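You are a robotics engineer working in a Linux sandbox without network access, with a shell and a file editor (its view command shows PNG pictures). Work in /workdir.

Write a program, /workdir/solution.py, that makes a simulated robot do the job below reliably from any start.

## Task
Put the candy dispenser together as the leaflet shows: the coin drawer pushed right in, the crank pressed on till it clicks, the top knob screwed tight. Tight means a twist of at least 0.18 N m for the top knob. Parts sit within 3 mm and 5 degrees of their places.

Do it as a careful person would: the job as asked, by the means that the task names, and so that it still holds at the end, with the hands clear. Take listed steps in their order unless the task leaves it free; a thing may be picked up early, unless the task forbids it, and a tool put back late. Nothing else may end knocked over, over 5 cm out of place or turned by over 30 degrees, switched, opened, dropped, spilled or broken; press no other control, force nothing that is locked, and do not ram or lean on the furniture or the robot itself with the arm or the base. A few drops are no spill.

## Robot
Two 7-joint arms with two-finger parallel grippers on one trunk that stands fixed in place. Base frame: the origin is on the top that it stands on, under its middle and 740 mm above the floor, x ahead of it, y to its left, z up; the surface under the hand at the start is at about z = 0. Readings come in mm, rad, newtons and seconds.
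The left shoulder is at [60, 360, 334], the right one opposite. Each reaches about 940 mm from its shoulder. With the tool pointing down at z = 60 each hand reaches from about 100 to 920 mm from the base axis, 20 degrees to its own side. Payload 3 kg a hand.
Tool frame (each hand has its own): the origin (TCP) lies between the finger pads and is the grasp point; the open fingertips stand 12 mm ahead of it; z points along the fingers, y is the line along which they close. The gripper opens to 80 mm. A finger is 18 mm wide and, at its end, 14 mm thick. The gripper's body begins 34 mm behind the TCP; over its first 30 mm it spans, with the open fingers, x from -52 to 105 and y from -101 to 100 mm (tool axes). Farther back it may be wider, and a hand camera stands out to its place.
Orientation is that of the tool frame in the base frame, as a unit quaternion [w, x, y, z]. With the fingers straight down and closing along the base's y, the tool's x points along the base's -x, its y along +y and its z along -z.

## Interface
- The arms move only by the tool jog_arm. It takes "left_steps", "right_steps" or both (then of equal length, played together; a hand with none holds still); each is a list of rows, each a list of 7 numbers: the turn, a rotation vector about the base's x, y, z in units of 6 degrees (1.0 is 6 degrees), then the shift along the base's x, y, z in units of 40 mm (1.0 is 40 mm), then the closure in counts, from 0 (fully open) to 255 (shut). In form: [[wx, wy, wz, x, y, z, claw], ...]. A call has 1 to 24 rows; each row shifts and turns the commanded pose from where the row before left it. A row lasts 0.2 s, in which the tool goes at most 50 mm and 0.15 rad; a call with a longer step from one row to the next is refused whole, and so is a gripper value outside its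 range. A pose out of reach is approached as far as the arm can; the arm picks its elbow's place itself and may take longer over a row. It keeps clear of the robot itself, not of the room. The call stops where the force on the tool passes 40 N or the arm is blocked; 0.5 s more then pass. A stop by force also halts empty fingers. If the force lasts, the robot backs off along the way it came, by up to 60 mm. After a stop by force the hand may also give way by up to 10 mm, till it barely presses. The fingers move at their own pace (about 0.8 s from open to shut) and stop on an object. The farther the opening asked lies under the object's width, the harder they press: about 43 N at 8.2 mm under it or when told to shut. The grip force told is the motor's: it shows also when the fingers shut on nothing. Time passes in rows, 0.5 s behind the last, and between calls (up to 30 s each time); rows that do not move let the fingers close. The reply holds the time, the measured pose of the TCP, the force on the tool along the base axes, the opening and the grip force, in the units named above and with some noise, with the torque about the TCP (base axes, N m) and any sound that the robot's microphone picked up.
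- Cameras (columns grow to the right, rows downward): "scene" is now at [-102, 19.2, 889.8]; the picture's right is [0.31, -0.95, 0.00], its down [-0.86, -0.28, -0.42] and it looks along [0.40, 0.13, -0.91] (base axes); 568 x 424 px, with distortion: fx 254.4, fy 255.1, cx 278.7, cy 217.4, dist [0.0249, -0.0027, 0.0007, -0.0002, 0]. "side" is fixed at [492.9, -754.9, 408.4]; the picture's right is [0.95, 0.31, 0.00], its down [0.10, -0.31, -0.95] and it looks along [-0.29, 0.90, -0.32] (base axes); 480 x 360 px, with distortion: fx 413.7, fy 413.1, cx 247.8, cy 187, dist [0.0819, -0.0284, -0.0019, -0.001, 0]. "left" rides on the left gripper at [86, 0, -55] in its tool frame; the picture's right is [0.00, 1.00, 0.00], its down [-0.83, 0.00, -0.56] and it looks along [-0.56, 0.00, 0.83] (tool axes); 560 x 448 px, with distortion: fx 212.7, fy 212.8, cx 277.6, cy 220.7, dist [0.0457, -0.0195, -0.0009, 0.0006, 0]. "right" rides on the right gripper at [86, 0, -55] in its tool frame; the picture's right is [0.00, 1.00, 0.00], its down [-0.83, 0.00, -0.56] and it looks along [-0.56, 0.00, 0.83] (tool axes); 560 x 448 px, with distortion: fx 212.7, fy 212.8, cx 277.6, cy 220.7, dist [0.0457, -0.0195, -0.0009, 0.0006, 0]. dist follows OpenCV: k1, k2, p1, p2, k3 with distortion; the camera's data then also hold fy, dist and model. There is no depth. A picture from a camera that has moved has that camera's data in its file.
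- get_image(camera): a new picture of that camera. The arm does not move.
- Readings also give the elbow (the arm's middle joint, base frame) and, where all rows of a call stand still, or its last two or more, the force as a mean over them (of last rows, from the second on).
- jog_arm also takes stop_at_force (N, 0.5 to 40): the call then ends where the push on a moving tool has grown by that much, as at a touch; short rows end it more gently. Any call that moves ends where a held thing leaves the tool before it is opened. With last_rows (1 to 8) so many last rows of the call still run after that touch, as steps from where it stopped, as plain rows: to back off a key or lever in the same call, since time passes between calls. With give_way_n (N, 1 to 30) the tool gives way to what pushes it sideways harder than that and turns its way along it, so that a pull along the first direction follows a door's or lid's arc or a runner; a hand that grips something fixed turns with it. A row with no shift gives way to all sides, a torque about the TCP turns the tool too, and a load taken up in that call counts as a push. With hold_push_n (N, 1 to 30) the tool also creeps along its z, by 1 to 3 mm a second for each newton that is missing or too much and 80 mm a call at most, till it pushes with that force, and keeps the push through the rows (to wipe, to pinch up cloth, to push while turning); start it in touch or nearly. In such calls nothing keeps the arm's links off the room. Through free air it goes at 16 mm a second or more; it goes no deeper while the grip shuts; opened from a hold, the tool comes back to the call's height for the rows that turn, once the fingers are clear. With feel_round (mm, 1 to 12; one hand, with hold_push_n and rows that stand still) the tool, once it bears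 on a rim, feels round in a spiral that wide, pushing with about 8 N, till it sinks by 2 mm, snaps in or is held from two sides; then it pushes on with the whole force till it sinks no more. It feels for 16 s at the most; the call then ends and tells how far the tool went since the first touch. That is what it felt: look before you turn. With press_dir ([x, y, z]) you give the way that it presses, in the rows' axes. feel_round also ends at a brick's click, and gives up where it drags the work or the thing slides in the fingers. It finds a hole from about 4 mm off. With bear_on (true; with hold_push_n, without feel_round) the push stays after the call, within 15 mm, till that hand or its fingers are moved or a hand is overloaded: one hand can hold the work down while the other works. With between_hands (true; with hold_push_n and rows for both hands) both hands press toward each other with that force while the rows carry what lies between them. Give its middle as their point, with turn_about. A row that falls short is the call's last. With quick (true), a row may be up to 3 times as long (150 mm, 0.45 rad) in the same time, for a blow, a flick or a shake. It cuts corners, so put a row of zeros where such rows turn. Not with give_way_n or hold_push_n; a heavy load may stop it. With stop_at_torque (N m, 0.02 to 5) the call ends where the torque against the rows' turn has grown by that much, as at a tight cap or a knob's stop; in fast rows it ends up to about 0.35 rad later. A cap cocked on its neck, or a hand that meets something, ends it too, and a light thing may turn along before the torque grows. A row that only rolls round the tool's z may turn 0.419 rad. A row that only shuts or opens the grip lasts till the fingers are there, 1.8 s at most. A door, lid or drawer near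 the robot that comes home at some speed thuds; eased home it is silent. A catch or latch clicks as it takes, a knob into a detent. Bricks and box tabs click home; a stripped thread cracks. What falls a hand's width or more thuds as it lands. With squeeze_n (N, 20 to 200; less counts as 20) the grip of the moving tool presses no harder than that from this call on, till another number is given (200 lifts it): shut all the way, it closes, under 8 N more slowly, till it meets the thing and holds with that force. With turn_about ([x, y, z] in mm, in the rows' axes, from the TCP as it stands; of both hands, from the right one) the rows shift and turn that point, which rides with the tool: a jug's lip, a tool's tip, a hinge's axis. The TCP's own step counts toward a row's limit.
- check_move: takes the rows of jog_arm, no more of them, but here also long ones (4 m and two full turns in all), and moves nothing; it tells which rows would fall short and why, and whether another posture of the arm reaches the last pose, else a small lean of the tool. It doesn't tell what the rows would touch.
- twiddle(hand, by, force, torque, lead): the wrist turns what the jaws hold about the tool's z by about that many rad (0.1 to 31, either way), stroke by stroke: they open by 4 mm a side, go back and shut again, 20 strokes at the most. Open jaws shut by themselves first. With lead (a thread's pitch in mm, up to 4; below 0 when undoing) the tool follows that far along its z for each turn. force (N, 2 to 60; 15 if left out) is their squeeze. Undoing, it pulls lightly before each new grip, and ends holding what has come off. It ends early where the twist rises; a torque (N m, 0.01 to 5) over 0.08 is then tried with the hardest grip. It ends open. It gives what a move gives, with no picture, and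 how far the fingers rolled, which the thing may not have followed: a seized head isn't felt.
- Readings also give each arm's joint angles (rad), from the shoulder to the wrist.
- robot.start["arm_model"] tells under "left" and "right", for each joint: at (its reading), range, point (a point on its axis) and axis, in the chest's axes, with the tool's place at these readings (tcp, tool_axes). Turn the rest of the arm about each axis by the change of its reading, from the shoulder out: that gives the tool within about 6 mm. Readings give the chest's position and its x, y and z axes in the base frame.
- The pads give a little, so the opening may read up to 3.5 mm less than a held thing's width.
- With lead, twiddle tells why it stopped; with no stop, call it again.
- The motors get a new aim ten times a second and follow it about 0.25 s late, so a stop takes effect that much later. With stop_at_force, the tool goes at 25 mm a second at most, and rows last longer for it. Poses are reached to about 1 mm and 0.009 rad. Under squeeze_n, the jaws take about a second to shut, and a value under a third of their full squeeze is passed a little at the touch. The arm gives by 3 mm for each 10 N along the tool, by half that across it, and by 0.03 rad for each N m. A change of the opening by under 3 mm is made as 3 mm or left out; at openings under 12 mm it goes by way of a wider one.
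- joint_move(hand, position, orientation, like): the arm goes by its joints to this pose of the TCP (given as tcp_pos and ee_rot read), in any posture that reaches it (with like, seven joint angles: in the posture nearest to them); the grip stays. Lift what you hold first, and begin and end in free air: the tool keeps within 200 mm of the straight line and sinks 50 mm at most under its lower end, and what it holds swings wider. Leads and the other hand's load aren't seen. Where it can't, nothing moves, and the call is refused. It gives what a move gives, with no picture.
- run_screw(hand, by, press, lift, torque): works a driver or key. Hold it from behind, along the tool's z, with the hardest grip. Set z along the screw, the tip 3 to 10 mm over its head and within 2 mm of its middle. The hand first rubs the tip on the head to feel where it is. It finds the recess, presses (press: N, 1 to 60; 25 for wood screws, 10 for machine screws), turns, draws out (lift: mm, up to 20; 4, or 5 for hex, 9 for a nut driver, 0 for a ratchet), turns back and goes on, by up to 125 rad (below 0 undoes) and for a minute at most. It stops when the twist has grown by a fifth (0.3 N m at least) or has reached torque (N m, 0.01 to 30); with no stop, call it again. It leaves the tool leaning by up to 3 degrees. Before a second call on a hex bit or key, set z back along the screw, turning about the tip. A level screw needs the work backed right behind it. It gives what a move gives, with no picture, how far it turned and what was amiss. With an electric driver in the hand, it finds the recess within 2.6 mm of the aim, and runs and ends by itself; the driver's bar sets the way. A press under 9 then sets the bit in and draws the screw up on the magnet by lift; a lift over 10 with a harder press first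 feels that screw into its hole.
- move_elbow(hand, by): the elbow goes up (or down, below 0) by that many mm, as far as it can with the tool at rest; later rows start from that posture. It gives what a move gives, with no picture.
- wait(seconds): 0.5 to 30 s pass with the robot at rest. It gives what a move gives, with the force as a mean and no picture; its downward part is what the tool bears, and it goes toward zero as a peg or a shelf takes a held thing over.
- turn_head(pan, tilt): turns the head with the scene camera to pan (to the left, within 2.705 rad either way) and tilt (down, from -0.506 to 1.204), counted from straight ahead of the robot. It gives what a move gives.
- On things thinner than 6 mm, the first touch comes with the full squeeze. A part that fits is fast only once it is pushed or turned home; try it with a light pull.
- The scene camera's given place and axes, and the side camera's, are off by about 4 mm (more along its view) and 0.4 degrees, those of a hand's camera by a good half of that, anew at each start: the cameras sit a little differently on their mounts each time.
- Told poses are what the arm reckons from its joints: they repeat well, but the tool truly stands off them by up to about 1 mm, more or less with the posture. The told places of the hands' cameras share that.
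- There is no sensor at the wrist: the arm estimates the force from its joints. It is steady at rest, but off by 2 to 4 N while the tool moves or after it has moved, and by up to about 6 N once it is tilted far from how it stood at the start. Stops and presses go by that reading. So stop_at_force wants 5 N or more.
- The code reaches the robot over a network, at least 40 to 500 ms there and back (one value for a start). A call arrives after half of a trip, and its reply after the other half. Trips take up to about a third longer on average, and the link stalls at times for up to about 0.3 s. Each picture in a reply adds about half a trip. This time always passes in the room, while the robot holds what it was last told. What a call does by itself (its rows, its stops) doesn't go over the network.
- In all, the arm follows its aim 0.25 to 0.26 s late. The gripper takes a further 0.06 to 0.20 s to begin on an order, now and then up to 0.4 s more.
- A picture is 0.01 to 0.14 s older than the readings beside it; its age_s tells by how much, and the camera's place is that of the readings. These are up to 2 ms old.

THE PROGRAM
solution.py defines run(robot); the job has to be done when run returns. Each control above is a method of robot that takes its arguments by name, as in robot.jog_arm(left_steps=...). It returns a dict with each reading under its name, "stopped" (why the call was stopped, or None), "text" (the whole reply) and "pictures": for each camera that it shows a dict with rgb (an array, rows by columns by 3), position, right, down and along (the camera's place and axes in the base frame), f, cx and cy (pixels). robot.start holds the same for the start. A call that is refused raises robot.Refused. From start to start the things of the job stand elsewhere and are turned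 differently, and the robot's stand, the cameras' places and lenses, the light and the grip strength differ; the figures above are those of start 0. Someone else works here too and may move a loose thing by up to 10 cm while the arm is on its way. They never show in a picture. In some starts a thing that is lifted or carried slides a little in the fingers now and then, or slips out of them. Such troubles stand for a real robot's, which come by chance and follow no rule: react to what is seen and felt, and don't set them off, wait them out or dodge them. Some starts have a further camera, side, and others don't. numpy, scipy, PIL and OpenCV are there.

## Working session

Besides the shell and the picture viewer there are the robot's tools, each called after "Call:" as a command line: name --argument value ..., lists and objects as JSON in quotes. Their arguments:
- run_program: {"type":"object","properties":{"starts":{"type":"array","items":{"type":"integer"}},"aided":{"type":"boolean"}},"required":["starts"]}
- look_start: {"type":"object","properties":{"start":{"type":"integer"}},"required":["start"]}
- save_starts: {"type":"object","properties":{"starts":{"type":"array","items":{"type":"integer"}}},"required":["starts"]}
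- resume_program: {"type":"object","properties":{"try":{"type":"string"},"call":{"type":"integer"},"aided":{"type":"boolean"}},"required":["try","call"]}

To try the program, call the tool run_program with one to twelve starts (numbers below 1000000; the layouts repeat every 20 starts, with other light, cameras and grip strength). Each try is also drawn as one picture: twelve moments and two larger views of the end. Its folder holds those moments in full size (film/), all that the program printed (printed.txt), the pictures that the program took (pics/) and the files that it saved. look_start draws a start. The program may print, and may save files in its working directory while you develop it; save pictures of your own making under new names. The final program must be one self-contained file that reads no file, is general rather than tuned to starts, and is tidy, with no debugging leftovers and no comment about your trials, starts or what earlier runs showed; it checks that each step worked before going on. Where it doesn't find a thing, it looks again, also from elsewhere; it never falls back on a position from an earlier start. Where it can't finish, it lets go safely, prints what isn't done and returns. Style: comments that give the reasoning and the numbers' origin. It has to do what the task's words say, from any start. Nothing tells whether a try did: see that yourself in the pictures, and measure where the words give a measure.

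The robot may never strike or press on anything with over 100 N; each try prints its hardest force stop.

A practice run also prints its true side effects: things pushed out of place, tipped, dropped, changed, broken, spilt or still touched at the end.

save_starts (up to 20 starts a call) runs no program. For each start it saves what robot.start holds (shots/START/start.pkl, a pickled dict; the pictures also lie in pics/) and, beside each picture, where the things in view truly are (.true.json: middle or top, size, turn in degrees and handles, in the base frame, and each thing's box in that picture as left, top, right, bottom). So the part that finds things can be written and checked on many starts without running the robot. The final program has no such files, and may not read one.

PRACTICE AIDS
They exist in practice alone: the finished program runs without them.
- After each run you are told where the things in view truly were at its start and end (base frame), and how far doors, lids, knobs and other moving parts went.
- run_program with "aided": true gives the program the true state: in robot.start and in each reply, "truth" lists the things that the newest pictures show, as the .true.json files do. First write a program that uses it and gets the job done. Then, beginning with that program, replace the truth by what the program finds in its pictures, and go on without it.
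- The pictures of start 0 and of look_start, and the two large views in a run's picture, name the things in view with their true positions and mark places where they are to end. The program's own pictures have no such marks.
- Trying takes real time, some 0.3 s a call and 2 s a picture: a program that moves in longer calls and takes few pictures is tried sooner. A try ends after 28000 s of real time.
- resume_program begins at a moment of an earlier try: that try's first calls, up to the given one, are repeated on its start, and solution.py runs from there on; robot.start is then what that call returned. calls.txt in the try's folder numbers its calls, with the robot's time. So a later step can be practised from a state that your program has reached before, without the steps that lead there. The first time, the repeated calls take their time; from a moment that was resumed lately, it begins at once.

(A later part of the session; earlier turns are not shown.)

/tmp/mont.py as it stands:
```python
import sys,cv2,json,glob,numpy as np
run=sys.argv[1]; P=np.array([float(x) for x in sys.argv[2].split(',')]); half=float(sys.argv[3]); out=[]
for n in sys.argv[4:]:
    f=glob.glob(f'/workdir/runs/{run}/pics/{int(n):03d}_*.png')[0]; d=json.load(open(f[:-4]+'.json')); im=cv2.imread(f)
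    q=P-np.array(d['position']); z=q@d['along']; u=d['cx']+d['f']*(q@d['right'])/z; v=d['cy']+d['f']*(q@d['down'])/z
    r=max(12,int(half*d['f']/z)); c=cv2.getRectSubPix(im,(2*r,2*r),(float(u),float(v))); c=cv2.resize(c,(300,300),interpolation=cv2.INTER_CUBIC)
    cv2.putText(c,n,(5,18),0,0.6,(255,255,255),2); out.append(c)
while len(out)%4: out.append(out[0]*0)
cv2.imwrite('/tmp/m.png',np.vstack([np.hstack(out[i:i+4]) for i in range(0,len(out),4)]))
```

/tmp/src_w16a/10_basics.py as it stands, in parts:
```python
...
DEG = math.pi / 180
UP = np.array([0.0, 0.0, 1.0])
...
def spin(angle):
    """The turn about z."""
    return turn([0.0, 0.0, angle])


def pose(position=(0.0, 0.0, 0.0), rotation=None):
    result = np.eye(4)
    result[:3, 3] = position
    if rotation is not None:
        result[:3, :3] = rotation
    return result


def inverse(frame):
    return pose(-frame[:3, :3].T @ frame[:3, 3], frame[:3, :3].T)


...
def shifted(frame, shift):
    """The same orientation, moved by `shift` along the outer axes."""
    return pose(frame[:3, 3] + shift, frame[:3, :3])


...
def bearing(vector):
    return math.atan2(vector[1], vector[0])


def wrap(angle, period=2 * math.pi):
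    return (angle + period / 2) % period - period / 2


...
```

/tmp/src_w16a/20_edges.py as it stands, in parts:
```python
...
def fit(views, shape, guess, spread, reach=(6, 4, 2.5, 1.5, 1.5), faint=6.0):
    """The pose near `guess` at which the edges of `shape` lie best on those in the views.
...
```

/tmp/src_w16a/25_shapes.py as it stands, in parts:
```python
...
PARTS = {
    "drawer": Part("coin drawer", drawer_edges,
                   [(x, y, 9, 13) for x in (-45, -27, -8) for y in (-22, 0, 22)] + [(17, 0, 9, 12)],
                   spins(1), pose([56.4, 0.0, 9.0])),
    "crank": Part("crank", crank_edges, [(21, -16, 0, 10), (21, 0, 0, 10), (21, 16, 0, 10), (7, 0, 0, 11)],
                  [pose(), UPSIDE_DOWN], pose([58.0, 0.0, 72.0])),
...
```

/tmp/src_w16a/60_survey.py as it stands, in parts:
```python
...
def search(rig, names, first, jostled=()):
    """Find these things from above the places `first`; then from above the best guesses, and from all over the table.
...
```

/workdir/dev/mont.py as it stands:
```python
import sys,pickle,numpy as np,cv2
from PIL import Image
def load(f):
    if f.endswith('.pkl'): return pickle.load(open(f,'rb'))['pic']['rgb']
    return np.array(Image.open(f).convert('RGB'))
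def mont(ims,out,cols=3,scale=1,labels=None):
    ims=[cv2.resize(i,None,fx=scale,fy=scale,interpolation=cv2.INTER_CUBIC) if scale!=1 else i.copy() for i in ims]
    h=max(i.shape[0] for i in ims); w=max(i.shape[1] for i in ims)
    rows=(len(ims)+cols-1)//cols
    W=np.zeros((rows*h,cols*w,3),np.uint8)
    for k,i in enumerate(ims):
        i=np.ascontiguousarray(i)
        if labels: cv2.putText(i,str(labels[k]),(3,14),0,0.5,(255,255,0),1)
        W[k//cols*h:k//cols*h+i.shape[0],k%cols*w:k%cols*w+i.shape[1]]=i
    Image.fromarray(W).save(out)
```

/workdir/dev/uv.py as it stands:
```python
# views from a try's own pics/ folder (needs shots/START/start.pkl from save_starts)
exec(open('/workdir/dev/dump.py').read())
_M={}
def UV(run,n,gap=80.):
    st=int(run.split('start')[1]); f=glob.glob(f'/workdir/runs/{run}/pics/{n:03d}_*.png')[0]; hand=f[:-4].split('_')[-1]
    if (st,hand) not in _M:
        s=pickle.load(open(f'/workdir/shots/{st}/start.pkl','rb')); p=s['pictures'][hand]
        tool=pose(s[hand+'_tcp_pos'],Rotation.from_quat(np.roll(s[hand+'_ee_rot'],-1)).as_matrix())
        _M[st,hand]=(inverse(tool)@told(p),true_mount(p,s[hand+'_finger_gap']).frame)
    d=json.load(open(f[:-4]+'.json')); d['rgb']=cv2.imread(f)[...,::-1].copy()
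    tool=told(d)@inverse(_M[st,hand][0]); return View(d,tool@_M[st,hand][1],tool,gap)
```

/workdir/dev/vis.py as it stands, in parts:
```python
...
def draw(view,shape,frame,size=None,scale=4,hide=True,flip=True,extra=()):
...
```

```bash
cd /workdir && cat dev/dump.py dev/vis.py; grep -n "LET_GO" src/*.py | head -3
```

```text
exec(open('/workdir/dev/vis.py').read())
import time
def log(*a,**k): print(*a)
class Stub:
    class Refused(Exception): pass
def load(f):
    d=pickle.load(open('/workdir/runs/'+f+'.pkl','rb')); r=Stub(); r.start=d['start']; g=Rig(r); g.reply=d['reply']
    for k in('places','built','missing','table','setbacks'): setattr(g,k,d[k])
    for a,m in zip(g.arms,d['arms']): a.__dict__.update(m)
    return g,d['plan']
import sys,glob,pickle,json; sys.path.insert(0,'/workdir/dev')
from mont import mont
for _f in sorted(glob.glob('/workdir/src/*.py')): exec(compile(open(_f).read(),_f,'exec'))
np.set_printoptions(precision=2,suppress=True,linewidth=200)
def draw(view,shape,frame,size=None,scale=4,hide=True,flip=True,extra=()):
    e=shape(carry(inverse(frame),view.eye),frame[2,:3]).placed(frame)
    if hide: e=e.only(~view.hidden(e.point))
    px=view.pixels(e.point); px=px[view.inside(px)]
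    if len(px)==0: px=np.array([view.centre])
    c=(px.min(0)+px.max(0))/2; r=max((px.max(0)-px.min(0)).max()/2*1.2,20)
    S=size or int(2*r*scale); s=S/(2*r)
    M=np.array([[s,0,S/2-s*c[0]],[0,s,S/2-s*c[1]]])
    im=cv2.warpAffine(view.rgb,M,(S,S),flags=cv2.INTER_CUBIC)
    for p in px@M[:,:2].T+M[:,2]: cv2.circle(im,(int(p[0]*16),int(p[1]*16)),16,(0,255,255),-1,cv2.LINE_AA,4)
    return im[::-1,::-1].copy() if flip else im
def told(pic): return pose(pic['position'],Rotation.from_matrix(np.array([pic['right'],pic['down'],pic['along']]).T).as_matrix())
def LV(f):
    d=pickle.load(open(f if f.endswith('.pkl') else f+'.pkl','rb')); return View(d,d['camera'],d['tool'],d['gap'])
def plane(v,o,a,b,ar,br,s,grid=None):
    u=np.arange(ar[0],ar[1],s); w=np.arange(br[1],br[0],-s)
    P=np.asarray(o,float)+u[None,:,None]*np.asarray(a,float)+w[:,None,None]*np.asarray(b,float)
    m=v.pixels(P).astype(np.float32)
    im=cv2.remap(v.rgb,m[...,0],m[...,1],cv2.INTER_CUBIC)
    im=(255*(im/255.)**0.6).astype(np.uint8)
    if grid:
        ov=im.copy()
        for g in np.arange(np.ceil(ar[0]/grid)*grid,ar[1],grid):
            X=int(round((g-ar[0])/s)); cv2.line(ov,(X,0),(X,im.shape[0]),(0,255,255),1)
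        for g in np.arange(np.ceil(br[0]/grid)*grid,br[1],grid):
            Y=int(round((br[1]-g)/s)); cv2.line(ov,(0,Y),(im.shape[1],Y),(0,255,255),1)
        im=cv2.addWeighted(im,0.75,ov,0.25,0)
        for g in np.arange(np.ceil(ar[0]/grid/2)*grid*2,ar[1],grid*2): cv2.putText(im,'%g'%g,(int((g-ar[0])/s)-8,im.shape[0]-4),0,0.35,(255,255,0),1)
        for g in np.arange(np.ceil(br[0]/grid/2)*grid*2,br[1],grid*2): cv2.putText(im,'%g'%g,(0,int((br[1]-g)/s)+4),0,0.35,(255,255,0),1)
    return im
def side(v,c,ar,br,s,grid=5):
    d=np.asarray(c,float)-v.eye; a=level(bearing(d)-math.pi/2); return plane(v,c,a,UP,ar,br,s,grid)
def zoom(v,c,r,S=400):
    px=v.pixels(np.asarray(c,float)); k=S/(2*r*v.focal[0]/((np.asarray(c)-v.eye)@v.camera[:3,2]))
    M=np.array([[-k,0,S/2+k*px[0]],[0,-k,S/2+k*px[1]]]); im=cv2.warpAffine(v.rgb,M,(S,S),flags=cv2.INTER_CUBIC); return (255*(im/255.)**0.7).astype(np.uint8)
def log(*a,at=None):
    if VERB: print('   ',*['%.2f'%x if isinstance(x,(float,np.floating)) else x for x in a],flush=True)
import os; VERB=os.environ.get('V')
src/70_grips.py:135:LET_GO = {"wheel": 72.0, "guard": 56.0, "gasket": 2.5, "globe": 0.0, "ring": 3.0, "dome": 0.0, "knob": 0.0}
src/70_grips.py:146:    return [shifted(seat, (ROD_TOP + 20.0 - seat[2, 3]) * UP), shifted(seat, LET_GO[name] * UP)]
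src/87_stack.py:74:    last = THREAD_START if name == "knob" else seat[2, 3] + LET_GO[name]
```

```bash
cd /workdir && cat > /tmp/w1.py <<'E'
exec(open('/workdir/dev/uv.py').read())
run='085_start194'
base=pose([193,126.5,0],spin((89-90)*DEG))
ims=[]
for n,z,gap,nm in ((368,72,20,'wheel'),(371,0,38,'wheel'),(388,0,20,'wheel'),(390,0,20,'wheel')):
    v=UV(run,n,gap)
    best=None
    for a in range(0,120,15):
        g=shifted(base@PARTS[nm].seat@pose(rotation=spin(a*DEG)),z*UP)
        f=fit([v],PARTS[nm].raised_edges,g,[2,2,3,0.03,0.03,0.2],reach=(9,6,4,2.5,1.5,1.5))
        if best is None or f.support>best.support: best=f
    ch=inverse(base@PARTS[nm].seat)@best.frame
    print(n,best.support,ch[:3,3],wrap(bearing(ch[:3,0]),120*DEG)/DEG)
    ims.append(draw(v,PARTS[nm].raised_edges,best.frame,size=400))
cv2.imwrite('/tmp/m.png',np.hstack(ims)[...,::-1])
E
python3 /tmp/w1.py; grep -h "rolled\|seated wheel\|seated guard\|down .*yaw" runs/084_*/log.txt | cut -c1-160 | head -50
```

```text
368 0.8104665954852375 [ 1.29  1.05 73.04] -0.0880116518069277
371 0.8603761797839631 [ 1.29  0.96 -2.4 ] -3.2053115344140295
388 0.7991518740891155 [ 0.38  2.02 -2.  ] -3.4001316582796197
390 0.7124097198499413 [ 0.98  1.72 -0.62] -3.66169321308003
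 470/141 v34 down 0.00 | true-est [ 0.9 -0.8 -0.4] yaw -0
 470/141 v35 rolled 0.19
 474/141 v36 seated wheel [-0.1 -0.5 -2.2] [ 0.   0.5 -0.2] 0.93 227 | true-est [ 1.1 -0.2  0. ] yaw -0
 517/145 v40 down 0.00 | true-est [ 0.5 -0.5  0.4] yaw -1
 517/145 v41 rolled 1.32
 521/145 v42 seated guard [-0.1  0.5 -1.6] [ 0.4  0.1 -1.6] 0.87 249 | true-est [ 0.6  0.3 -0. ] yaw -2
 334/ 89 v25 down 0.00 | true-est [ 0.6  0.1 -0.2] yaw 0
 334/ 90 v26 rolled -0.20
 338/ 90 v27 seated wheel [-0.5 -0.5 -2.5] [-0.3 -0.2  0.2] 0.93 227 | true-est [ 1.5 -0.8 -0. ] yaw 0
 476/115 v38 down 0.00 | true-est [0.6 0.6 0.7] yaw 0
 476/115 v39 rolled -0.24
 480/115 v40 seated guard [ 0.2 -0.8 -1.6] [ 0.1 -0.   1.6] 0.91 247 | true-est [ 1.   1.4 -0. ] yaw 1
 451/100 v33 down 0.00 | true-est [ 0.3 -0.3 -1.5] yaw 0
 451/101 v34 rolled 0.25
 455/101 v35 seated wheel [-0.4  0.6 -2.5] [-0.4 -0.5 -0.3] 0.97 221 | true-est [2.  0.8 0. ] yaw -0
 515/106 v41 down 0.00 | true-est [ 0.7 -0.2  1.7] yaw 0
 515/106 v42 rolled -0.29
 519/106 v43 seated guard [-0.5  0.5 -1.5] [-0.   0.3 -0.2] 0.91 239 | true-est [2.  1.1 0. ] yaw -1
 450/108 v30 down 0.00 | true-est [ 0.4  0.3 -0.5] yaw -3
 450/108 v31 rolled 4.24
 452/109 v32 rolled 0.30
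 456/109 v33 seated wheel [-0.  -0.  -2.6] [-0.2 -0.9 -0.5] 0.95 227 | true-est [-0.1  0.6  0. ] yaw -1
 506/112 v37 down 0.00 | true-est [-0.4  0.4  1.2] yaw 0
 506/113 v38 rolled -0.34
 511/113 v39 seated guard [ 0.3 -0.  -1.6] [-0.  -0.2 -0.8] 0.95 244 | true-est [-0.5  0.5  0. ] yaw -1
 629/199 v44 down 0.00 | true-est [-0.4  0.7 -0.7] yaw 0
 629/199 v45 rolled 0.42
 632/199 v46 seated wheel [ 0.2  0.1 -2.6] [ 0.6  0.5 -0.4] 0.96 227 | true-est [-0.5  0.7  0. ] yaw -0
 676/202 v50 down 0.00 | true-est [-0.2  0.3  1. ] yaw 1
 676/202 v51 rolled 0.08
 680/202 v52 seated guard [ 0.2  0.3 -1.3] [ 0.5 -0.3 -4. ] 0.85 247 | true-est [-0.3  1.6  0. ] yaw -4
```

```bash
cd /workdir && cat src/70_grips.py | sed -n 1,191p; grep -h "seated wheel\|seated guard" runs/0[5-8]*/log.txt | awk '{print $5,$NF}' | sort | uniq -c
```

```text
# ---------------------------------------------------------------------------
# How each part is held, and the way that it takes to its seat
# ---------------------------------------------------------------------------

HOVER = 65.0   # mm over a grip from which the hand's camera has the whole part in view
ROD_OPENING = 44.0
THREADED = ("wheel", "guard", "dome", "knob")   # these have a hub, whose bore leaves the rod 0.3 mm a side
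LEANS = (-33 * DEG, 53 * DEG)   # beyond these, the camera or the hand's back meets the table
NECK_OUT_OF_REACH = 100 * DEG   # the tilt from which the globe overhangs its neck


class Grip:
    """The tool's pose in the part's frame, the opening to come with, and the width between the pads."""

    def __init__(self, tool, opening, width, cost=0.0):
        self.tool, self.opening, self.width, self.cost = tool, opening, width, cost


def over(point, floor, heading, lean):
    """A tool pose above `point` whose fingers' lowest corner (9 x 12.3 mm from the TCP) is at height `floor`."""
    return tool_pose([*point, floor + 12.3 * math.cos(lean) + 9.0 * abs(math.sin(lean))], heading, lean)


def crank_grips(frame):
    """Across the ends of its bar, so that the pads line it up. The leans are those that it has on the pin."""
    grips, middle = [], carry(frame, 21.3 * AHEAD)
    for twin in PARTS["crank"].twins:
        for lean in (33, 41, 60):
            tool = frame @ twin @ tool_pose([0.0, 0.0, 0.0], math.pi, lean * DEG)
            if tool[2, 2] < 0.0 and LEANS[0] < math.asin(tool[2, 0]) < LEANS[1]:
                tool = over(middle[:2], max(middle[2] - 11.0, 1.2), bearing(tool[:3, 0]), math.asin(tool[2, 0]))
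                grips.append(Grip(inverse(frame) @ tool, 70.0, 46.0))
    return grips


def round_grips(name, leans):
    """Rings are taken by their wall: they are wider than the jaws open, and the gasket would squash."""
    radius, floor, opening, width = {
        "wheel": (0.0, 10.5, 50.0, 22.0), "guard": (0.0, 4.0, 50.0, 22.0), "gasket": (44.5, 1.2, 32.0, 7.0),
        "globe": (0.0, 99.4, 80.0, 66.0), "ring": (37.6, 4.0, 30.0, 6.0), "dome": (0.0, 16.5, 56.0, 27.0),
        "knob": (0.0, 8.0, 56.0, 27.0)}[name]
    headings = (-90, 90) if radius else range(0, 120, 15) if name in ("wheel", "guard") else (0,)
    # The globe's neck is only 6 mm high, and a leaning finger touches it with a corner.
    grips = [Grip(over((radius, 0.0), floor, heading * DEG, lean * DEG), opening, width,
                  abs(lean) / 12.0 * (name == "globe")) for heading in headings for lean in leans]
    if len(leans) > 1 and name in THREADED:
        # Close to an obstacle, a hub can be had with more lean, a little higher up, by the pads' lowest corners.
        grips += [Grip(over(-short * level(heading * DEG)[:2], max(floor, least), heading * DEG, lean * DEG),
                       opening, width, 1.5)
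                  for heading in headings for lean, short, least in ((-38, 0.0, 12.5), (57, 5.0, 8.5))]
    return grips


def seating_grips(name, frame):
    """The grips with which the part, lying at `frame`, can be brought to its seat.

    The rod is longer than the fingers. With a lean of over 45 degrees it passes between the
    hand's body and its camera, so whatever has to go far down the rod is held that way.
    """
    if name == "drawer":
        return [Grip(over((19.0, 0.0), 1.8, math.pi, 45 * DEG), 44.0, 15.0)]
    if name == "crank":
        return crank_grips(frame)
    return round_grips(name, (47,) if name in ("wheel", "guard", "gasket") else (0,))


def finger_height(tool, opening):
    """How high the lowest corner of the open fingers is."""
    return tool[2, 3] - np.abs(tool[2, :3]) @ [9.0, opening / 2 + 14.0, 12.3]


def pinches(frame, leans, point, axis, opening, width, cost):
    """Grips along `axis` on that point of a small part, raised as far as the fingers need to clear the table."""
    axis, grips = frame[:3, :3] @ axis, []
    if abs(axis[2]) < 0.3:   # the pads will line it up
        axis = unit(axis * [1.0, 1.0, 0.0])
    for side, lean in itertools.product((-1, 1), leans):
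        down = unit(axis[2] * axis - UP)
        upright = np.column_stack([side * np.cross(axis, down), side * axis, down])
        tool = pose(carry(frame, point), upright @ turn(lean * DEG * ASIDE))
        rise = max(1.2 - finger_height(tool, opening), 3.0)
        if rise < 10.0 and abs(axis[2]) < 0.7:
            grips.append(Grip(inverse(frame) @ shifted(tool, rise * UP), opening, width, cost))
    return grips


def turning_grips(name):
    """Grips that can turn over a part that lies upside down, leaning as far as the table allows.

    The drawer is taken by its handle and the dome by its 6 mm high lip. The discs are 1 mm narrower
    than the jaws open, and are pushed into line as the fingers come in aslant past their sides.
    """
    points, floor, opening, width = dict(
        drawer=([(17.0, 0.0)], -10.5, 44.0, 15.0), dome=([(0.0, -44.4), (0.0, 44.4)], -4.8, 24.0, 3.5),
    ).get(name, ([(3.0, 0.0)], -10.0, 80.0, 79.0))
    return [Grip(UPSIDE_DOWN @ over(point, floor, heading * DEG, lean * DEG), opening, width)
            for point in points for heading, lean in ((0, -35), (180, 58))]


def fetching_grips(name, frame, leans):
    """The grips that are good enough to move the part to another place on the table."""
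    if is_overturned(name, frame):
        return turning_grips(name)
    if name == "drawer":   # by its handle, without leaning over its front plate; across its tray; or by its back wall
        holds = [((17.0, 0.0), 1.8, 0, 44.0, 15.0), ((-20.0, 0.0), 3.0, 0, 80.0, 58.0),
                 ((-53.0, 0.0), 6.0, 90, 24.0, 3.0)]
        return [Grip(over(point, floor, (heading + side) * DEG, lean * DEG), opening, width, cost=0.4 * k)
                for k, (point, floor, heading, opening, width) in enumerate(holds)
                for side in (0, 180) for lean in leans if k > 0 or lean * math.cos(side * DEG) < 16]
    if name == "crank":    # by the ends of its bar, across one of them, or by its hub
        holds = [(21.3 * AHEAD, ASIDE, 70.0, 46.0, 0.0), (7.0 * AHEAD, UP, 36.0, 18.0, 0.8)]
        holds += [((21.3, side * 19.0, 0.0), axis, 34.0, 13.0, 0.4) for side in (-1, 1) for axis in (AHEAD, UP)]
        return [grip for hold in holds for grip in pinches(frame, leans, *hold)]
    if name == "knob" and is_askew(name, frame):
        # Across its head, to stand it up. It is nearly a ball, so any other way will do to get it out of a corner.
        axes = [frame[:3, :3].T @ spin(angle * DEG) @ frame[:3, 1] for angle in range(30, 180, 30)]
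        return (pinches(frame, leans, 16.3 * UP, ASIDE, 50.0, 27.0, 0.0)
                + [grip for axis in axes for grip in pinches(frame, leans, 12.5 * UP, axis, 50.0, 28.0, 4.5)])
    if name == "globe" and is_askew(name, frame):
        # By its neck, which alone can stand it up, or by the 7 mm high wall of its foot.
        by_foot = [Grip(UPSIDE_DOWN @ over((38.3, 0.0), -6.0, side * 90 * DEG, lean * DEG),
                        26.0, 5.0, 6.0 + abs(lean) / 40.0) for side in (-1, 1) for lean in leans]
        return by_foot + round_grips(name, leans) * (tilt_of(frame) < NECK_OUT_OF_REACH)
    return round_grips(name, leans)


def resting(frame):
    """The same height and tilt, but at the origin, with the y axis (which is level) along y."""
    return pose(frame[2, 3] * UP, spin(math.pi / 2 - bearing(frame[:3, 1])) @ frame[:3, :3])


# How high over its seat a part is let go: where the rod would reach the hand, or a finger the base.
LET_GO = {"wheel": 72.0, "guard": 56.0, "gasket": 2.5, "globe": 0.0, "ring": 3.0, "dome": 0.0, "knob": 0.0}


def route(name):
    """The part's poses in the base's frame, from where it waits while the base is measured to where it is let go."""
    seat = PARTS[name].seat
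    if name == "drawer":   # it passes the crank's pin by 8 mm; the hand's back would meet the base on the last 22 mm
        return [shifted(seat, [76.0, 0.0, 35.0]), shifted(seat, [76.0, 0.0, -seat[2, 3]]),
                shifted(seat, 60.0 * AHEAD), shifted(seat, 22.0 * AHEAD)]
    if name == "crank":
        return [shifted(seat, 50.0 * AHEAD), shifted(seat, 16.0 * AHEAD), seat]
    return [shifted(seat, (ROD_TOP + 20.0 - seat[2, 3]) * UP), shifted(seat, LET_GO[name] * UP)]


def pick_ways(name, frame, held):
    """Straight down to a grip or, for a leaning hand, also along its fingers, under what overhangs."""
    tool, load = frame @ inverse(held), load_balls(name, held)
    hover, back = shifted(tool, HOVER * UP), tool @ pose(-170.0 * UP)
    straight = [overhead(hover, load), overhead(hover, load), hover, tool]
    slanting = [overhead(back, load), back, tool @ pose(-HOVER * UP), tool]
    # On any other way, a finger would hook the globe by its opening, or catch a flat part by its edge.
    if is_askew(name, frame) and (name == "globe" or name in TURNED_OVER and tool[2, 2] > -0.85):
        return [slanting]
    # Between the robot's mast and its shoulders there is little room overhead, so the hand may also come in low.
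    before = shifted(hover, [240.0 - hover[0, 3], 0.0, 40.0])
    from_ahead = [overhead(before, load), before, hover, tool]
    return [straight] + [slanting] * bool(tool[2, 2] > -0.95) + [from_ahead] * bool(hover[0, 3] < 130.0)


def lookouts(tool, base):
    """Two poses beside `tool` from which the camera sees the rod past the load, from ways 90 degrees apart."""
    camera = tool @ MOUNT
    ahead = level(bearing(camera[:3, 2]))
    shift = (base[:3, 3] - camera[:3, 3]) * [1.0, 1.0, 0.0] - 50.0 * ahead
    return [shifted(tool, shift + side * 52.0 * np.cross(UP, ahead)) for side in (-1, 1)]


def rod_tools(base, leans):
    """Tool poses on the rod. At this height its end stays 12 mm short of the hand's body."""
    return [tool_pose(carry(base, 246.0 * UP), heading * DEG, lean * DEG)
            for heading in range(0, 360, 30) for lean in leans]


def pushing_tool(base, out):
    """The pose at which the shut fingertips touch the drawer's handle while it is `out` mm short of home."""
    return base @ shifted(PARTS["drawer"].seat, (22.6 + out) * AHEAD) @ seating_grips("drawer", None)[0].tool


def seat_way(name, base, twin, held):
    """The tool's way when it holds the part at `held` and sets it turned by `twin`."""
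    tools = [base @ stop @ twin @ inverse(held) for stop in route(name)]
    load = load_balls(name, held)
    if name in ("drawer", "crank"):   # the drawer hides the base from above, unless it is tipped aside
        lookout = tools[0] @ pose(rotation=turn(-32 * DEG * ASIDE * (name == "drawer")))
        return [overhead(lookout, load), overhead(tools[0], load), *tools]
    tools = lookouts(tools[0], base) + tools
    return [overhead(tools[0], load), *tools]
      3 [ -0
      2 [ -1
      2 [ -2
      1 [ -4
      2 [ 0
      5 [ 1
      1 [ 2
      1 [ 9
      2 [-0. -1
      2 [-0.1 -0
      1 [-0.1 -1
      1 [-0.1 -2
      1 [-0.4 -0
      1 [-0.4 -1
      1 [-0.5 -1
      1 [-0.8 1
      1 guard -1
      1 guard 0
      1 guard 1
      1 wheel -0
      1 wheel -1
      2 wheel 0
```

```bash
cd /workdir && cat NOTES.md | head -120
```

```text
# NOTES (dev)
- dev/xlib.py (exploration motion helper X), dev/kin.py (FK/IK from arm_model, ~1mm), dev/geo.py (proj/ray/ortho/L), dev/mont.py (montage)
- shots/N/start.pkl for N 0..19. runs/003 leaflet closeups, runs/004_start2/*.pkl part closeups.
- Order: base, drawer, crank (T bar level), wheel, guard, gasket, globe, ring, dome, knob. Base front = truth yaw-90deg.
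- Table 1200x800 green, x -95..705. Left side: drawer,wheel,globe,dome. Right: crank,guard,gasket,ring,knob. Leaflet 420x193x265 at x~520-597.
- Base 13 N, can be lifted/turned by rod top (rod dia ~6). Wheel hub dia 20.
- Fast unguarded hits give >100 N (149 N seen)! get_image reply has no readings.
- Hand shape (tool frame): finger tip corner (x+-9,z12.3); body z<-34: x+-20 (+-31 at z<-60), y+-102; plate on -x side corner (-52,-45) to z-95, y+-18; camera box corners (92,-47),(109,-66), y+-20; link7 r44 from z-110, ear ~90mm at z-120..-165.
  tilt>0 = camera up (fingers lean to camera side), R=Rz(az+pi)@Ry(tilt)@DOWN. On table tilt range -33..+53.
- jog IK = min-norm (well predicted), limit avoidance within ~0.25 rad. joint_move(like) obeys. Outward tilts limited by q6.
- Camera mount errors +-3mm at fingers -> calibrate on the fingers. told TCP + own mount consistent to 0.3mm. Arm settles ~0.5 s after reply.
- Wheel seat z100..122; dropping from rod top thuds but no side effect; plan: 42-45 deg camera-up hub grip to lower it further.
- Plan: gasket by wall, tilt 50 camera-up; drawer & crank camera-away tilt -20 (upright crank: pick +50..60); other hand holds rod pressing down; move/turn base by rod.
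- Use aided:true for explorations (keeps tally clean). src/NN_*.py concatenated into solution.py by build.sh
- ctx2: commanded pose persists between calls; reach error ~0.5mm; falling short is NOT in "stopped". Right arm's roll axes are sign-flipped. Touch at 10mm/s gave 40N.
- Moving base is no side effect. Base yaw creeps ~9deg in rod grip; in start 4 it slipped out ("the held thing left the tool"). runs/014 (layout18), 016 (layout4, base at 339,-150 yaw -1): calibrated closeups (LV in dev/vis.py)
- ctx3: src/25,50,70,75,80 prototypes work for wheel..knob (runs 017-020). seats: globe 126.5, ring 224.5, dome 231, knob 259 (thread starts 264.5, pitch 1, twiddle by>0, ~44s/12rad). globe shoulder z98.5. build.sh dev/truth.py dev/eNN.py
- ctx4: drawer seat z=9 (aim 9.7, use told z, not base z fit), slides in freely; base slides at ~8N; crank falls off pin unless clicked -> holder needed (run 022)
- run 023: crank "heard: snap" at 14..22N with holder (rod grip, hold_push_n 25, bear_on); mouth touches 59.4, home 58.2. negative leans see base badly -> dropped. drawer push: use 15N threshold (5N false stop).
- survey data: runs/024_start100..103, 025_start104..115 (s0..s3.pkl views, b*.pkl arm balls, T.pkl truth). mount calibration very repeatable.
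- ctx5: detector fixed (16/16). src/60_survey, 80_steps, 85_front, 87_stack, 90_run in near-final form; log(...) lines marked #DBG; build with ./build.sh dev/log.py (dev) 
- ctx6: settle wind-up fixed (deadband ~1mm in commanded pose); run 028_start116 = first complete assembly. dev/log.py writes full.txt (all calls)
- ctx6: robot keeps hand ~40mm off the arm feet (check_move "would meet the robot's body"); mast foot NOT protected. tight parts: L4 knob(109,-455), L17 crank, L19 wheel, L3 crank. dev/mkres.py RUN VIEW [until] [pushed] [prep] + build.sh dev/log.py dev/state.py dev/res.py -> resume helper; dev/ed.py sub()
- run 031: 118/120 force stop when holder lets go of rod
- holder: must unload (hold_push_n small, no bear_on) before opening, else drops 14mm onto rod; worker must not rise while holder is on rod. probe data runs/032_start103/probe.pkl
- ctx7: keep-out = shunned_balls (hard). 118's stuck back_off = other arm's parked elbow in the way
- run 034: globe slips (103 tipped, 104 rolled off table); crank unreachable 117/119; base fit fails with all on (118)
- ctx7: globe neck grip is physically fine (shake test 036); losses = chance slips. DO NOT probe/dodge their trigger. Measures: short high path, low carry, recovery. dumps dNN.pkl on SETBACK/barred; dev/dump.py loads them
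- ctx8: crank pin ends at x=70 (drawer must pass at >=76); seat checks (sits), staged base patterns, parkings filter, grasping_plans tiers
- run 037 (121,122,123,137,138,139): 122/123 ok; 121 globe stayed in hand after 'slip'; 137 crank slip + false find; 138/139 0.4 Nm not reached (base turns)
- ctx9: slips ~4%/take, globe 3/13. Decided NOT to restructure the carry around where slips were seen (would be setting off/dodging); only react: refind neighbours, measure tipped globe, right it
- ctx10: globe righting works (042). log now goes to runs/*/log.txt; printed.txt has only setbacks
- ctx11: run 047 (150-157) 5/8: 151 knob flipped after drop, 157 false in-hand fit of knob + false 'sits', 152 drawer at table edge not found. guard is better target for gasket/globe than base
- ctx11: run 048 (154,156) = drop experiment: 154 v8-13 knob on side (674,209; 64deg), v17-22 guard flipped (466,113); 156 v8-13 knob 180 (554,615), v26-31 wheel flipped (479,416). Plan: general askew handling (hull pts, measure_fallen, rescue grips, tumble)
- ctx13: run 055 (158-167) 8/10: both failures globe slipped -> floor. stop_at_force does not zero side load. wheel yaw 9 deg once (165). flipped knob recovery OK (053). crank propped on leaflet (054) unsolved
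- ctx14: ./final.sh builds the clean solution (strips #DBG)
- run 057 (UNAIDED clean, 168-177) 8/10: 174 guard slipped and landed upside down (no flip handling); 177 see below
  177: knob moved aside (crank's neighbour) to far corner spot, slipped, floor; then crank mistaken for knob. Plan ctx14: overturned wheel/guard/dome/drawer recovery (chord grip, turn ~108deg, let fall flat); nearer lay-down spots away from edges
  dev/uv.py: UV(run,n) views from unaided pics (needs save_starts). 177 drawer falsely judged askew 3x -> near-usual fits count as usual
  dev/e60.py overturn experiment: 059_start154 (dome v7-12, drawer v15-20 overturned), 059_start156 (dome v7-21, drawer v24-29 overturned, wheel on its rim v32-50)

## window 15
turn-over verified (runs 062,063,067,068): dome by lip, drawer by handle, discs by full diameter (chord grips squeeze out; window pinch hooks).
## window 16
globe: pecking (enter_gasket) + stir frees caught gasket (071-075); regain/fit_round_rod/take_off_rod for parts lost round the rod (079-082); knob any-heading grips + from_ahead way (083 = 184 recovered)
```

```bash
cd /workdir && for f in runs/0[4-8]*/log.txt; do python3 - $f <<'E'
import sys,re
L=open(sys.argv[1]).read().splitlines()
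out=[]
for i,l in enumerate(L):
    m=re.search(r'seated (wheel|guard) \[(.*?)\] \[(.*?)\].*?(yaw (\S+))?$',l)
    if m:
        r=[x.split()[-1] for x in L[max(0,i-3):i] if ' rolled ' in x]
        out.append((m.group(1)[0],r[-1] if r else None,m.group(3).split()[-1],m.group(5)))
if out: print(sys.argv[1].split('/')[1],out)
E
done
```

```text
043_start142 [('w', None, '0.3', '1'), ('g', None, '1.4', '1')]
043_start143 [('w', None, '1.7', '2'), ('g', None, '-1.', '-1')]
043_start144 [('w', None, '-1.9', '-1'), ('g', None, '5.2', '5')]
043_start146 [('w', None, '-0.1', '-0'), ('g', None, '-0.1', '-0')]
043_start147 [('w', None, '-0.5', '-0'), ('g', None, '-0.9', '-1')]
043_start148 [('w', None, '0.2', '0'), ('g', None, '-0.8', '-0')]
043_start149 [('w', None, '1.5', '1'), ('g', None, '-6.1', '-6')]
047_start150 [('w', '0.44', '-1.6', '-2'), ('g', '0.46', '-0.4', '-0')]
047_start151 [('w', '0.08', '0.3', '0'), ('g', '0.07', '-0.8', '-1')]
047_start153 [('w', '0.41', '-1.8', '-2'), ('g', '0.25', '-2.7', '-2')]
047_start154 [('w', '0.25', '-0.3', '-1'), ('g', '0.50', '-0.2', '-1')]
047_start155 [('w', '0.49', '-0.7', '-1'), ('g', '0.09', '-1.', '-1')]
047_start156 [('w', '0.65', '-2.1', '-2'), ('g', '-1.43', '1.6', '2')]
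047_start157 [('w', '0.46', '-0.7', '-1'), ('g', '-1.00', '1.1', '1')]
055_start158 [('w', '0.09', '-0.1', '-0'), ('g', '0.27', '0.4', '0')]
055_start159 [('w', '0.05', '-1.3', '-1'), ('g', '0.30', '-0.2', '0')]
055_start160 [('w', '-0.06', '-0.9', '-1'), ('g', '-0.12', '-0.', '-0')]
055_start161 [('w', '0.71', '-1.', '-1'), ('g', '-0.11', '0.8', '1')]
055_start162 [('w', '-0.35', '1.6', '1'), ('g', '-0.60', '0.5', '1')]
055_start163 [('w', '0.22', '1.1', '1'), ('g', '-0.14', '-0.5', '-1')]
055_start164 [('w', '-0.11', '-0.9', '-1'), ('g', '-0.06', '-1.6', '-2')]
055_start165 [('w', '-0.49', '9.1', '9'), ('g', '0.06', '-0.2', '-0')]
055_start166 [('w', '-0.49', '0.5', '0'), ('g', '0.36', '-1.', '-1')]
055_start167 [('w', '-0.22', '1.', '1'), ('g', '-0.35', '2.3', '2')]
067_start154 [('w', '-0.77', '0.1', '0'), ('g', '0.66', '-1.9', '-2')]
068_start156 [('w', '0.03', '0.4', '1'), ('g', '0.09', '-0.1', '-0')]
084_start168 [('w', '0.19', '-0.2', '-0'), ('g', '1.32', '-1.6', '-2')]
084_start178 [('w', '-0.20', '0.2', '0'), ('g', '-0.24', '1.6', '1')]
084_start182 [('w', '0.25', '-0.3', '-0'), ('g', '-0.29', '-0.2', '-1')]
084_start184 [('w', '0.30', '-0.5', '-1'), ('g', '-0.34', '-0.8', '-1')]
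084_start185 [('w', '0.42', '-0.4', '-0'), ('g', '0.08', '-4.', '-4')]
```

```bash
cd /workdir && cat src/25_shapes.py; sed -n 1,60p src/30_arms.py
```

```text
# ---------------------------------------------------------------------------
# The parts, as measured in close pictures
# ---------------------------------------------------------------------------

# The base's frame stands on the table under the rod, with x to its front. A round part's
# stands in the middle of its underside, the drawer's at the foot of the back of its front
# plate and the crank's in the mouth of its hub; in the last two, x points to the handle.

AHEAD, ASIDE = np.eye(3)[:2]
BODY = np.array([[-55.8, -56.0, 3.2], [56.0, 56.0, 99.6]])
ROD_TOP = 268.0
DRAWER_BOXES = (((-54.2, -29.0, 0.0), (0.0, 29.0, 18.0), 1.2),     # tray: corners and the edges' radius
                ((0.0, -33.9, 0.0), (3.0, 33.9, 22.0), 0.8),       # front plate
                ((1.0, -7.5, 0.4), (26.6, 7.5, 18.1), 1.9))        # handle
GLOBE_MIDDLE, GLOBE_RADIUS = 47.2 * UP, 61.1
CRANK_BAR = np.array([[14.5, -23.0, -6.4], [28.0, 23.0, 6.4]])
KNOB_DRUMS = ((13.2, 11.1, 21.6), (8.7, 0.0, 11.1))                # head and stem: radius, bottom and top
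ON_END = pose(rotation=turn([0.0, math.pi / 2, 0.0]))              # lays a shape's z along x
UPSIDE_DOWN = pose(rotation=turn([math.pi, 0.0, 0.0]))


def opposite(colour):
    return tuple(-np.array(colour))


def beyond(edges, eye):
    """Points far behind the ground just outside the edges: an outline shows only where these do."""
    return edges.point + 1.5 * unit(edges.out) + 400.0 * unit(edges.point - eye)


def front_panel(x, half, bottom, top, colour):
    return panel([(x, -half, bottom), (x, half, bottom), (x, half, top), (x, -half, top)], AHEAD, colour)


def front_edges(eye, up):
    """The base's chrome plate with its coin slot, and the sides of the drawer's slot."""
    sides = [line((56.0, side * 30.0, 9.0), (56.0, side * 30.0, 26.0), AHEAD, side * ASIDE, DARK) for side in (-1, 1)]
    return join([front_panel(57.7, 30.0, 33.7, 94.1, opposite(RED)), front_panel(57.7, 13.0, 87.1, 90.0, DARK),
                 *sides]).facing(eye)


def rod_edges(eye, up, bottom=232.0):
    return shaft(bottom * UP, 265.0 * UP, 2.8, eye, ANY, step=1.5)


def square_edges(eye, up):
    """What is the same on all four sides of the base: its body, its collar and the rod."""
    body = rounded_box(*BODY, 7.4, eye, RED)
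    collar = circle(52.9, 124.8, RED, crease=False).facing(eye) + shaft(103 * UP, 123 * UP, 52.9, eye, RED)
    return join([body.only(~behind_drum(beyond(body, eye), eye, 53.0, 100.0, 125.0)),
                 collar.only(~behind_box(beyond(collar, eye), eye, *BODY)),
                 circle(40.1, 121.8, LIGHT, inner=True).facing(eye),
                 shaft(140 * UP, 265 * UP, 2.8, eye, ANY, step=5.0)])


def base_edges(eye, up):
    return square_edges(eye, up) + front_edges(eye, up)


def drawer_edges(eye, up):
    """It is black, so only its outline shows."""
    parts = []
    for box in DRAWER_BOXES:
        edges = rounded_box(*box, eye, BLACK)
        ground = beyond(edges, eye)
        covered = [behind_box(ground, eye, *other[:2]) for other in DRAWER_BOXES if other is not box]
        parts.append(edges.only(~np.any(covered, 0)))
    return join(parts)


def crank_edges(eye, up):
    bar = sheen(box_outline(CRANK_BAR[0] + 3.2, CRANK_BAR[1] - 3.2, GREY, trim=0.0), 3.2, math.pi / 2, eye, up)
    bar = bar.only((np.abs(bar.point[:, 1]) > 10.0) | (bar.point[:, 0] > 17.5))
    hub = sheen(line(2 * AHEAD, 12.5 * AHEAD, -UP, ASIDE, GREY, crease=False, step=1.5), 9.0, 2 * math.pi, eye, up)
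    mouth = circle(9.0, 0.0, GREY, step=1.5).placed(ON_END)
    sight = unit(eye - mouth.point)
    bright = 2 * np.maximum((mouth.out * sight).sum(1), 0.0) * (mouth.out @ up) > sight @ up + 0.05
    hub += Edges(mouth.point, mouth.along, -AHEAD, GREY, mouth.faces, True).only(bright)
    return bar + hub.only(~behind_box(hub.point, eye, CRANK_BAR[0] + 0.5, CRANK_BAR[1] - 0.5))


def spoked_edges(eye, colour, thickness, half_window, height):
    """A disc with three windows, the first of them along x, and a hub with a bore."""
    parts = [circle(39.5, thickness, colour, crease=False), circle(39.5, 0.0, colour, crease=False, top=False)]
    top = eye[2] > 0.0
    face, z = (UP, thickness) if top else (-UP, 0.0)
    for middle in np.arange(3) * 120 * DEG:
        span = (middle - half_window + 0.05, middle + half_window - 0.05)
        parts.append(circle(34.8, z, colour, inner=True, top=top, span=span, step=2.0))
        for side in (-1, 1):
            spoke = level(middle + side * half_window)
            parts.append(line(13.0 * spoke + z * UP, 33.8 * spoke + z * UP, face, side * np.cross(spoke, UP), colour))
    disc = join(parts).facing(eye)
    hub = circle(10.9, height, LIGHT) + circle(3.2, height * top, LIGHT, inner=True, top=top)
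    return disc.only(~behind_drum(disc.point, eye, 12.0, 0.0, height)) + hub.facing(eye)


def wheel_edges(eye, up):
    return spoked_edges(eye, LIGHT, 9.2, 27.5 * DEG, 21.8)


def guard_edges(eye, up):
    return spoked_edges(eye, YELLOW, 2.4, 41.5 * DEG, 17.9)


def gasket_edges(eye, up):
    return join(circle(radius, z, DARK, crease=False, inner=radius < 45, top=z > 0)
                for radius in (40.9, 48.1) for z in (0.0, 9.4)).facing(eye)


def sphere_edges(eye, up):
    sphere = ball(GLOBE_MIDDLE, GLOBE_RADIUS, eye, DARK)
    return sphere.only((sphere.point[:, 2] > 12.0) & (sphere.point[:, 2] < 88.0))


def globe_edges(eye, up):
    """Clear plastic shows a dark outline, and pale rings where its neck and its foot are seen end on."""
    rings = [circle(radius, z, LIGHT, inner=inner)
             for radius, z, inner in ((32.8, 105.0, False), (30.4, 105.0, True), (43.9, 9.2, False), (37.0, 9.2, True))]
    return join([sphere_edges(eye, up), *rings])


GLOBE_COLLARS = join(circle(radius, z, colour, crease=False, inner=radius == radii[0], top=z == heights[1])
                     for radii, heights in (((30.4, 32.8), (98.5, 105.0)), ((37.0, 39.5), (0.0, 7.0)))
                     for radius in radii for z in heights for colour in (LIGHT, ANY))


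def fallen_globe_edges(eye, up):
    """About the middle of its sphere. Seen from the side, its neck and its foot are faint and mostly pale bands."""
    eye = eye + GLOBE_MIDDLE
    return (sphere_edges(eye, up) + GLOBE_COLLARS.facing(eye)).placed(pose(-GLOBE_MIDDLE))


def tipped_globe(place, heading, tilt):
    """The pose of the globe while it lies on its sphere with the neck towards `heading`, or stands on its neck."""
    height, tilt = (60.0, tilt) if tilt < 165 * DEG else (57.8, math.pi)
    return pose([*place[:2], height], spin(heading) @ turn(tilt * ASIDE)) @ pose(-GLOBE_MIDDLE)


def ring_edges(eye, up):
    return (circle(40.7, 10.6, METAL) + circle(34.5, 11.0, METAL, inner=True)).facing(eye)


def dome_edges(eye, up):
    if eye[2] < 0.0:   # its underside is flat within a low lip
        return join([circle(46.0, 0.0, RED, top=False), circle(42.8, 0.0, LIGHT, inner=True, top=False),
                     circle(4.2, 3.0, LIGHT, inner=True, top=False)])
    brim = circle(45.7, 5.6, RED)
    brim = brim.only(~behind_drum(brim.point, eye, 14.5, 0.0, 28.0) & ~behind_drum(brim.point, eye, 30.0, 0.0, 12.0))
    return (brim + circle(13.5, 28.0, ANY) + circle(3.35, 28.0, LIGHT, inner=True)).facing(eye)


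def topped_edges(eye, up):
    """Once the dome is on, little else of the base shows from above."""
    seat = PARTS["dome"].seat
    return dome_edges(eye - seat[:3, 3], up).placed(seat)


def clear_of_knob(edges, eye):
    return edges.only(~np.any([behind_drum(edges.point, eye, radius - 0.3, bottom + 0.1, top - 0.1)
                               for radius, bottom, top in KNOB_DRUMS], 0))


def raised_knob_edges(eye, up):
    rims = [rim(13.2, 21.6, METAL if up[2] > 0.9 else ANY), rim(13.2, 11.1, ANY, top=False),
            rim(8.7, 0.0, ANY, top=False), circle(3.3, 0.0, LIGHT, inner=True, top=False)]
    return clear_of_knob(join(rims).facing(eye), eye)


def knob_edges(eye, up):
    """Close to the table, its chrome shows only where it mirrors the room."""
    rims = raised_knob_edges(eye, up)
    sight = unit(eye - rims.point)[:, None]
    seen = (rims.faces * sight).sum(2)
    sides = join(sheen(line((bottom + 1.0) * UP, (top - 1.5) * UP, AHEAD, ASIDE, GREY, crease=False, step=1.5),
                       radius, 2 * math.pi, eye, up) for radius, bottom, top in KNOB_DRUMS)
    return rims.only(((seen > 0) & (2 * seen * (rims.faces @ up) > sight @ up)).any(1)) + clear_of_knob(sides, eye)


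def hoop_balls(radius, z, size):
    return [(*(radius * level(angle))[:2], z, size) for angle in np.arange(10) * 36 * DEG]


def spins(count):
    return [pose(rotation=spin(2 * math.pi * k / count)) for k in range(count)]


def rim_points(*rims):
    return np.array([radius * level(angle) + z * UP for radius, z in rims for angle in np.arange(24) * 15 * DEG])


def corners(low, high, *_):
    return np.array(list(itertools.product(*zip(low, high))))


class Part:
    """`balls` cover it, `twins` are the turns that leave it the same, `seat` is its pose on the base."""

    def __init__(self, title, edges, balls, twins, seat, raised_edges=None):
        self.title, self.edges, self.twins, self.seat = title, edges, twins, seat
        self.balls = np.array(balls, float)
        self.raised_edges = raised_edges or edges   # those that show once it is off the table


# In the order of the leaflet. It shows the wheel and the guard with a window to the side.
PARTS = {
    "drawer": Part("coin drawer", drawer_edges,
                   [(x, y, 9, 13) for x in (-45, -27, -8) for y in (-22, 0, 22)] + [(17, 0, 9, 12)],
                   spins(1), pose([56.4, 0.0, 9.0])),
    "crank": Part("crank", crank_edges, [(21, -16, 0, 10), (21, 0, 0, 10), (21, 16, 0, 10), (7, 0, 0, 11)],
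                  [pose(), UPSIDE_DOWN], pose([58.0, 0.0, 72.0])),
    "wheel": Part("dispensing wheel", wheel_edges, hoop_balls(30, 5, 11) + [(0, 0, 11, 15)],
                  spins(3), pose(100.0 * UP, spin(90 * DEG))),
    "guard": Part("guard plate", guard_edges, hoop_balls(30, 2, 11) + [(0, 0, 9, 14)],
                  spins(3), pose(122.0 * UP, spin(90 * DEG))),
    "gasket": Part("globe gasket", gasket_edges, hoop_balls(41, 5, 9), spins(24), pose(122.0 * UP)),
    "globe": Part("globe", globe_edges, [(*GLOBE_MIDDLE, GLOBE_RADIUS)], spins(24), pose(126.5 * UP)),
    "ring": Part("top ring", ring_edges, hoop_balls(35, 5, 8), spins(24), pose(224.5 * UP)),
    "dome": Part("dome", dome_edges, hoop_balls(34, 5, 12) + [(0, 0, 14, 18)], spins(24), pose(231.0 * UP)),
    "knob": Part("top knob", knob_edges, [(0, 0, 13, 16)], spins(24), pose(259.0 * UP), raised_knob_edges),
}

# The points on which a part can come to lie.
HULLS = dict(drawer=np.concatenate([corners(*box) for box in DRAWER_BOXES]),
             crank=np.concatenate([corners(CRANK_BAR[0] + 0.7, CRANK_BAR[1] - 0.7),
                                   carry(ON_END, rim_points((9.0, 0.0)))]),
             wheel=rim_points((39.5, 0.0), (10.9, 21.8)), guard=rim_points((39.5, 0.0), (10.9, 17.9)),
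             gasket=rim_points((48.1, 0.0)), ring=rim_points((40.7, 0.0)), dome=rim_points((45.7, 0.0), (13.5, 28.0)),
             knob=rim_points((8.7, 0.0), (13.2, 11.1), (13.2, 21.6), (0.0, 25.0)))


def grounded(name, place, rotation):
    """The pose in which the part, so turned, touches the table and has its middle over `place`."""
    middle = rotation @ PARTS[name].balls[:, :3].mean(0)
    return pose([*(place - middle)[:2], -(HULLS[name] @ rotation[2]).min()], rotation)


# ---------------------------------------------------------------------------
# The arms' geometry and the room that they have
# ---------------------------------------------------------------------------

class Chain:
    """An arm's joints. Every method takes many postures at once."""

    # Balls that cover the links, measured in pictures of the arm: the joint at whose
    # point they are anchored, their offsets along the axes of two joints, their radius.
    LINKS = (
        [(1, 1, side, 2, 0, 60) for side in (-72, 0, 72)]                  # shoulder
        + [(1, 2, out, 2, 0, 60) for out in (100, 190, 280)]               # upper arm
        + [(3, 3, side, 2, 0, 60) for side in (-55, 55)]                   # elbow
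        + [(5, 4, -back, 5, 0, 60) for back in (380, 300, 220)]            # forearm
        + [(5, 4, -back, 5, side, size) for back, size in ((140, 42), (70, 46), (0, 54)) for side in (-72, 0, 72)]
        + [(6, 6, -back, 5, 0, 52) for back in (75, 120)])                 # wrist
    SHOULDER, UPPER, WRIST = slice(0, 3), slice(0, 11), slice(17, None)
    SIZES = np.array([link[-1] for link in LINKS], float)

    def __init__(self, start, hand):
        model = start["arm_model"][hand]
        chest = pose(start["chest position"], np.array(start["chest axes"], float).T)
        self.rest = np.array(model["at"], float)
        self.low, self.high = np.array(model["range"], float).T
        self.points = carry(chest, model["point"])
        self.axes = unit(np.array(model["axis"], float) @ chest[:3, :3].T)
        self.tool = chest @ pose(model["tcp"], Rotation.from_matrix(np.array(model["tool_axes"]).T).as_matrix())
        self.sense = np.sign(self.axes[0, 2])   # the two arms count their rolling joints in opposite senses
        self.cross = np.array([[[0, -z, y], [z, 0, -x], [-y, x, 0]] for x, y, z in self.axes])

    def frames(self, joints):
        """The tool's poses, and a point and the direction of each joint's axis."""
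        change = np.atleast_2d(joints) - self.rest
        count = len(change)
        rotation, shift = np.broadcast_to(np.eye(3), (count, 3, 3)), np.zeros((count, 3))
        points, axes = np.empty((count, 7, 3)), np.empty((count, 7, 3))
        for j, cross in enumerate(self.cross):
            points[:, j], axes[:, j] = rotation @ self.points[j] + shift, rotation @ self.axes[j]
            angle = change[:, j, None, None]
            rotation = rotation @ (np.eye(3) + np.sin(angle) * cross + (1 - np.cos(angle)) * (cross @ cross))
            shift = points[:, j] - rotation @ self.points[j]
        tools = np.zeros((count, 4, 4))
        tools[:, :3, :3], tools[:, :3, 3] = rotation @ self.tool[:3, :3], rotation @ self.tool[:3, 3] + shift
        tools[:, 3, 3] = 1.0
        return tools, points, axes

    def solve(self, goals, joints, rounds, ease=0.0):
        """Joints that reach the goals with the least motion, as jog_arm finds them.

        Also gives what is left of the way and how freely the tool can move there.
        With `ease`, the spare freedom is used to keep the joints off their limits.
        """
        lever = 300.0   # mm that count as much as a radian
        for step in range(rounds + 1):
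            tools, points, axes = self.frames(joints)
            swing = goals[..., :3, :3] @ tools[:, :3, :3].transpose(0, 2, 1)
            sine = (swing - swing.transpose(0, 2, 1))[:, [2, 0, 1], [1, 2, 0]] / 2
            angle = np.arctan2(np.linalg.norm(sine, axis=1), (np.trace(swing, axis1=1, axis2=2) - 1) / 2)
```

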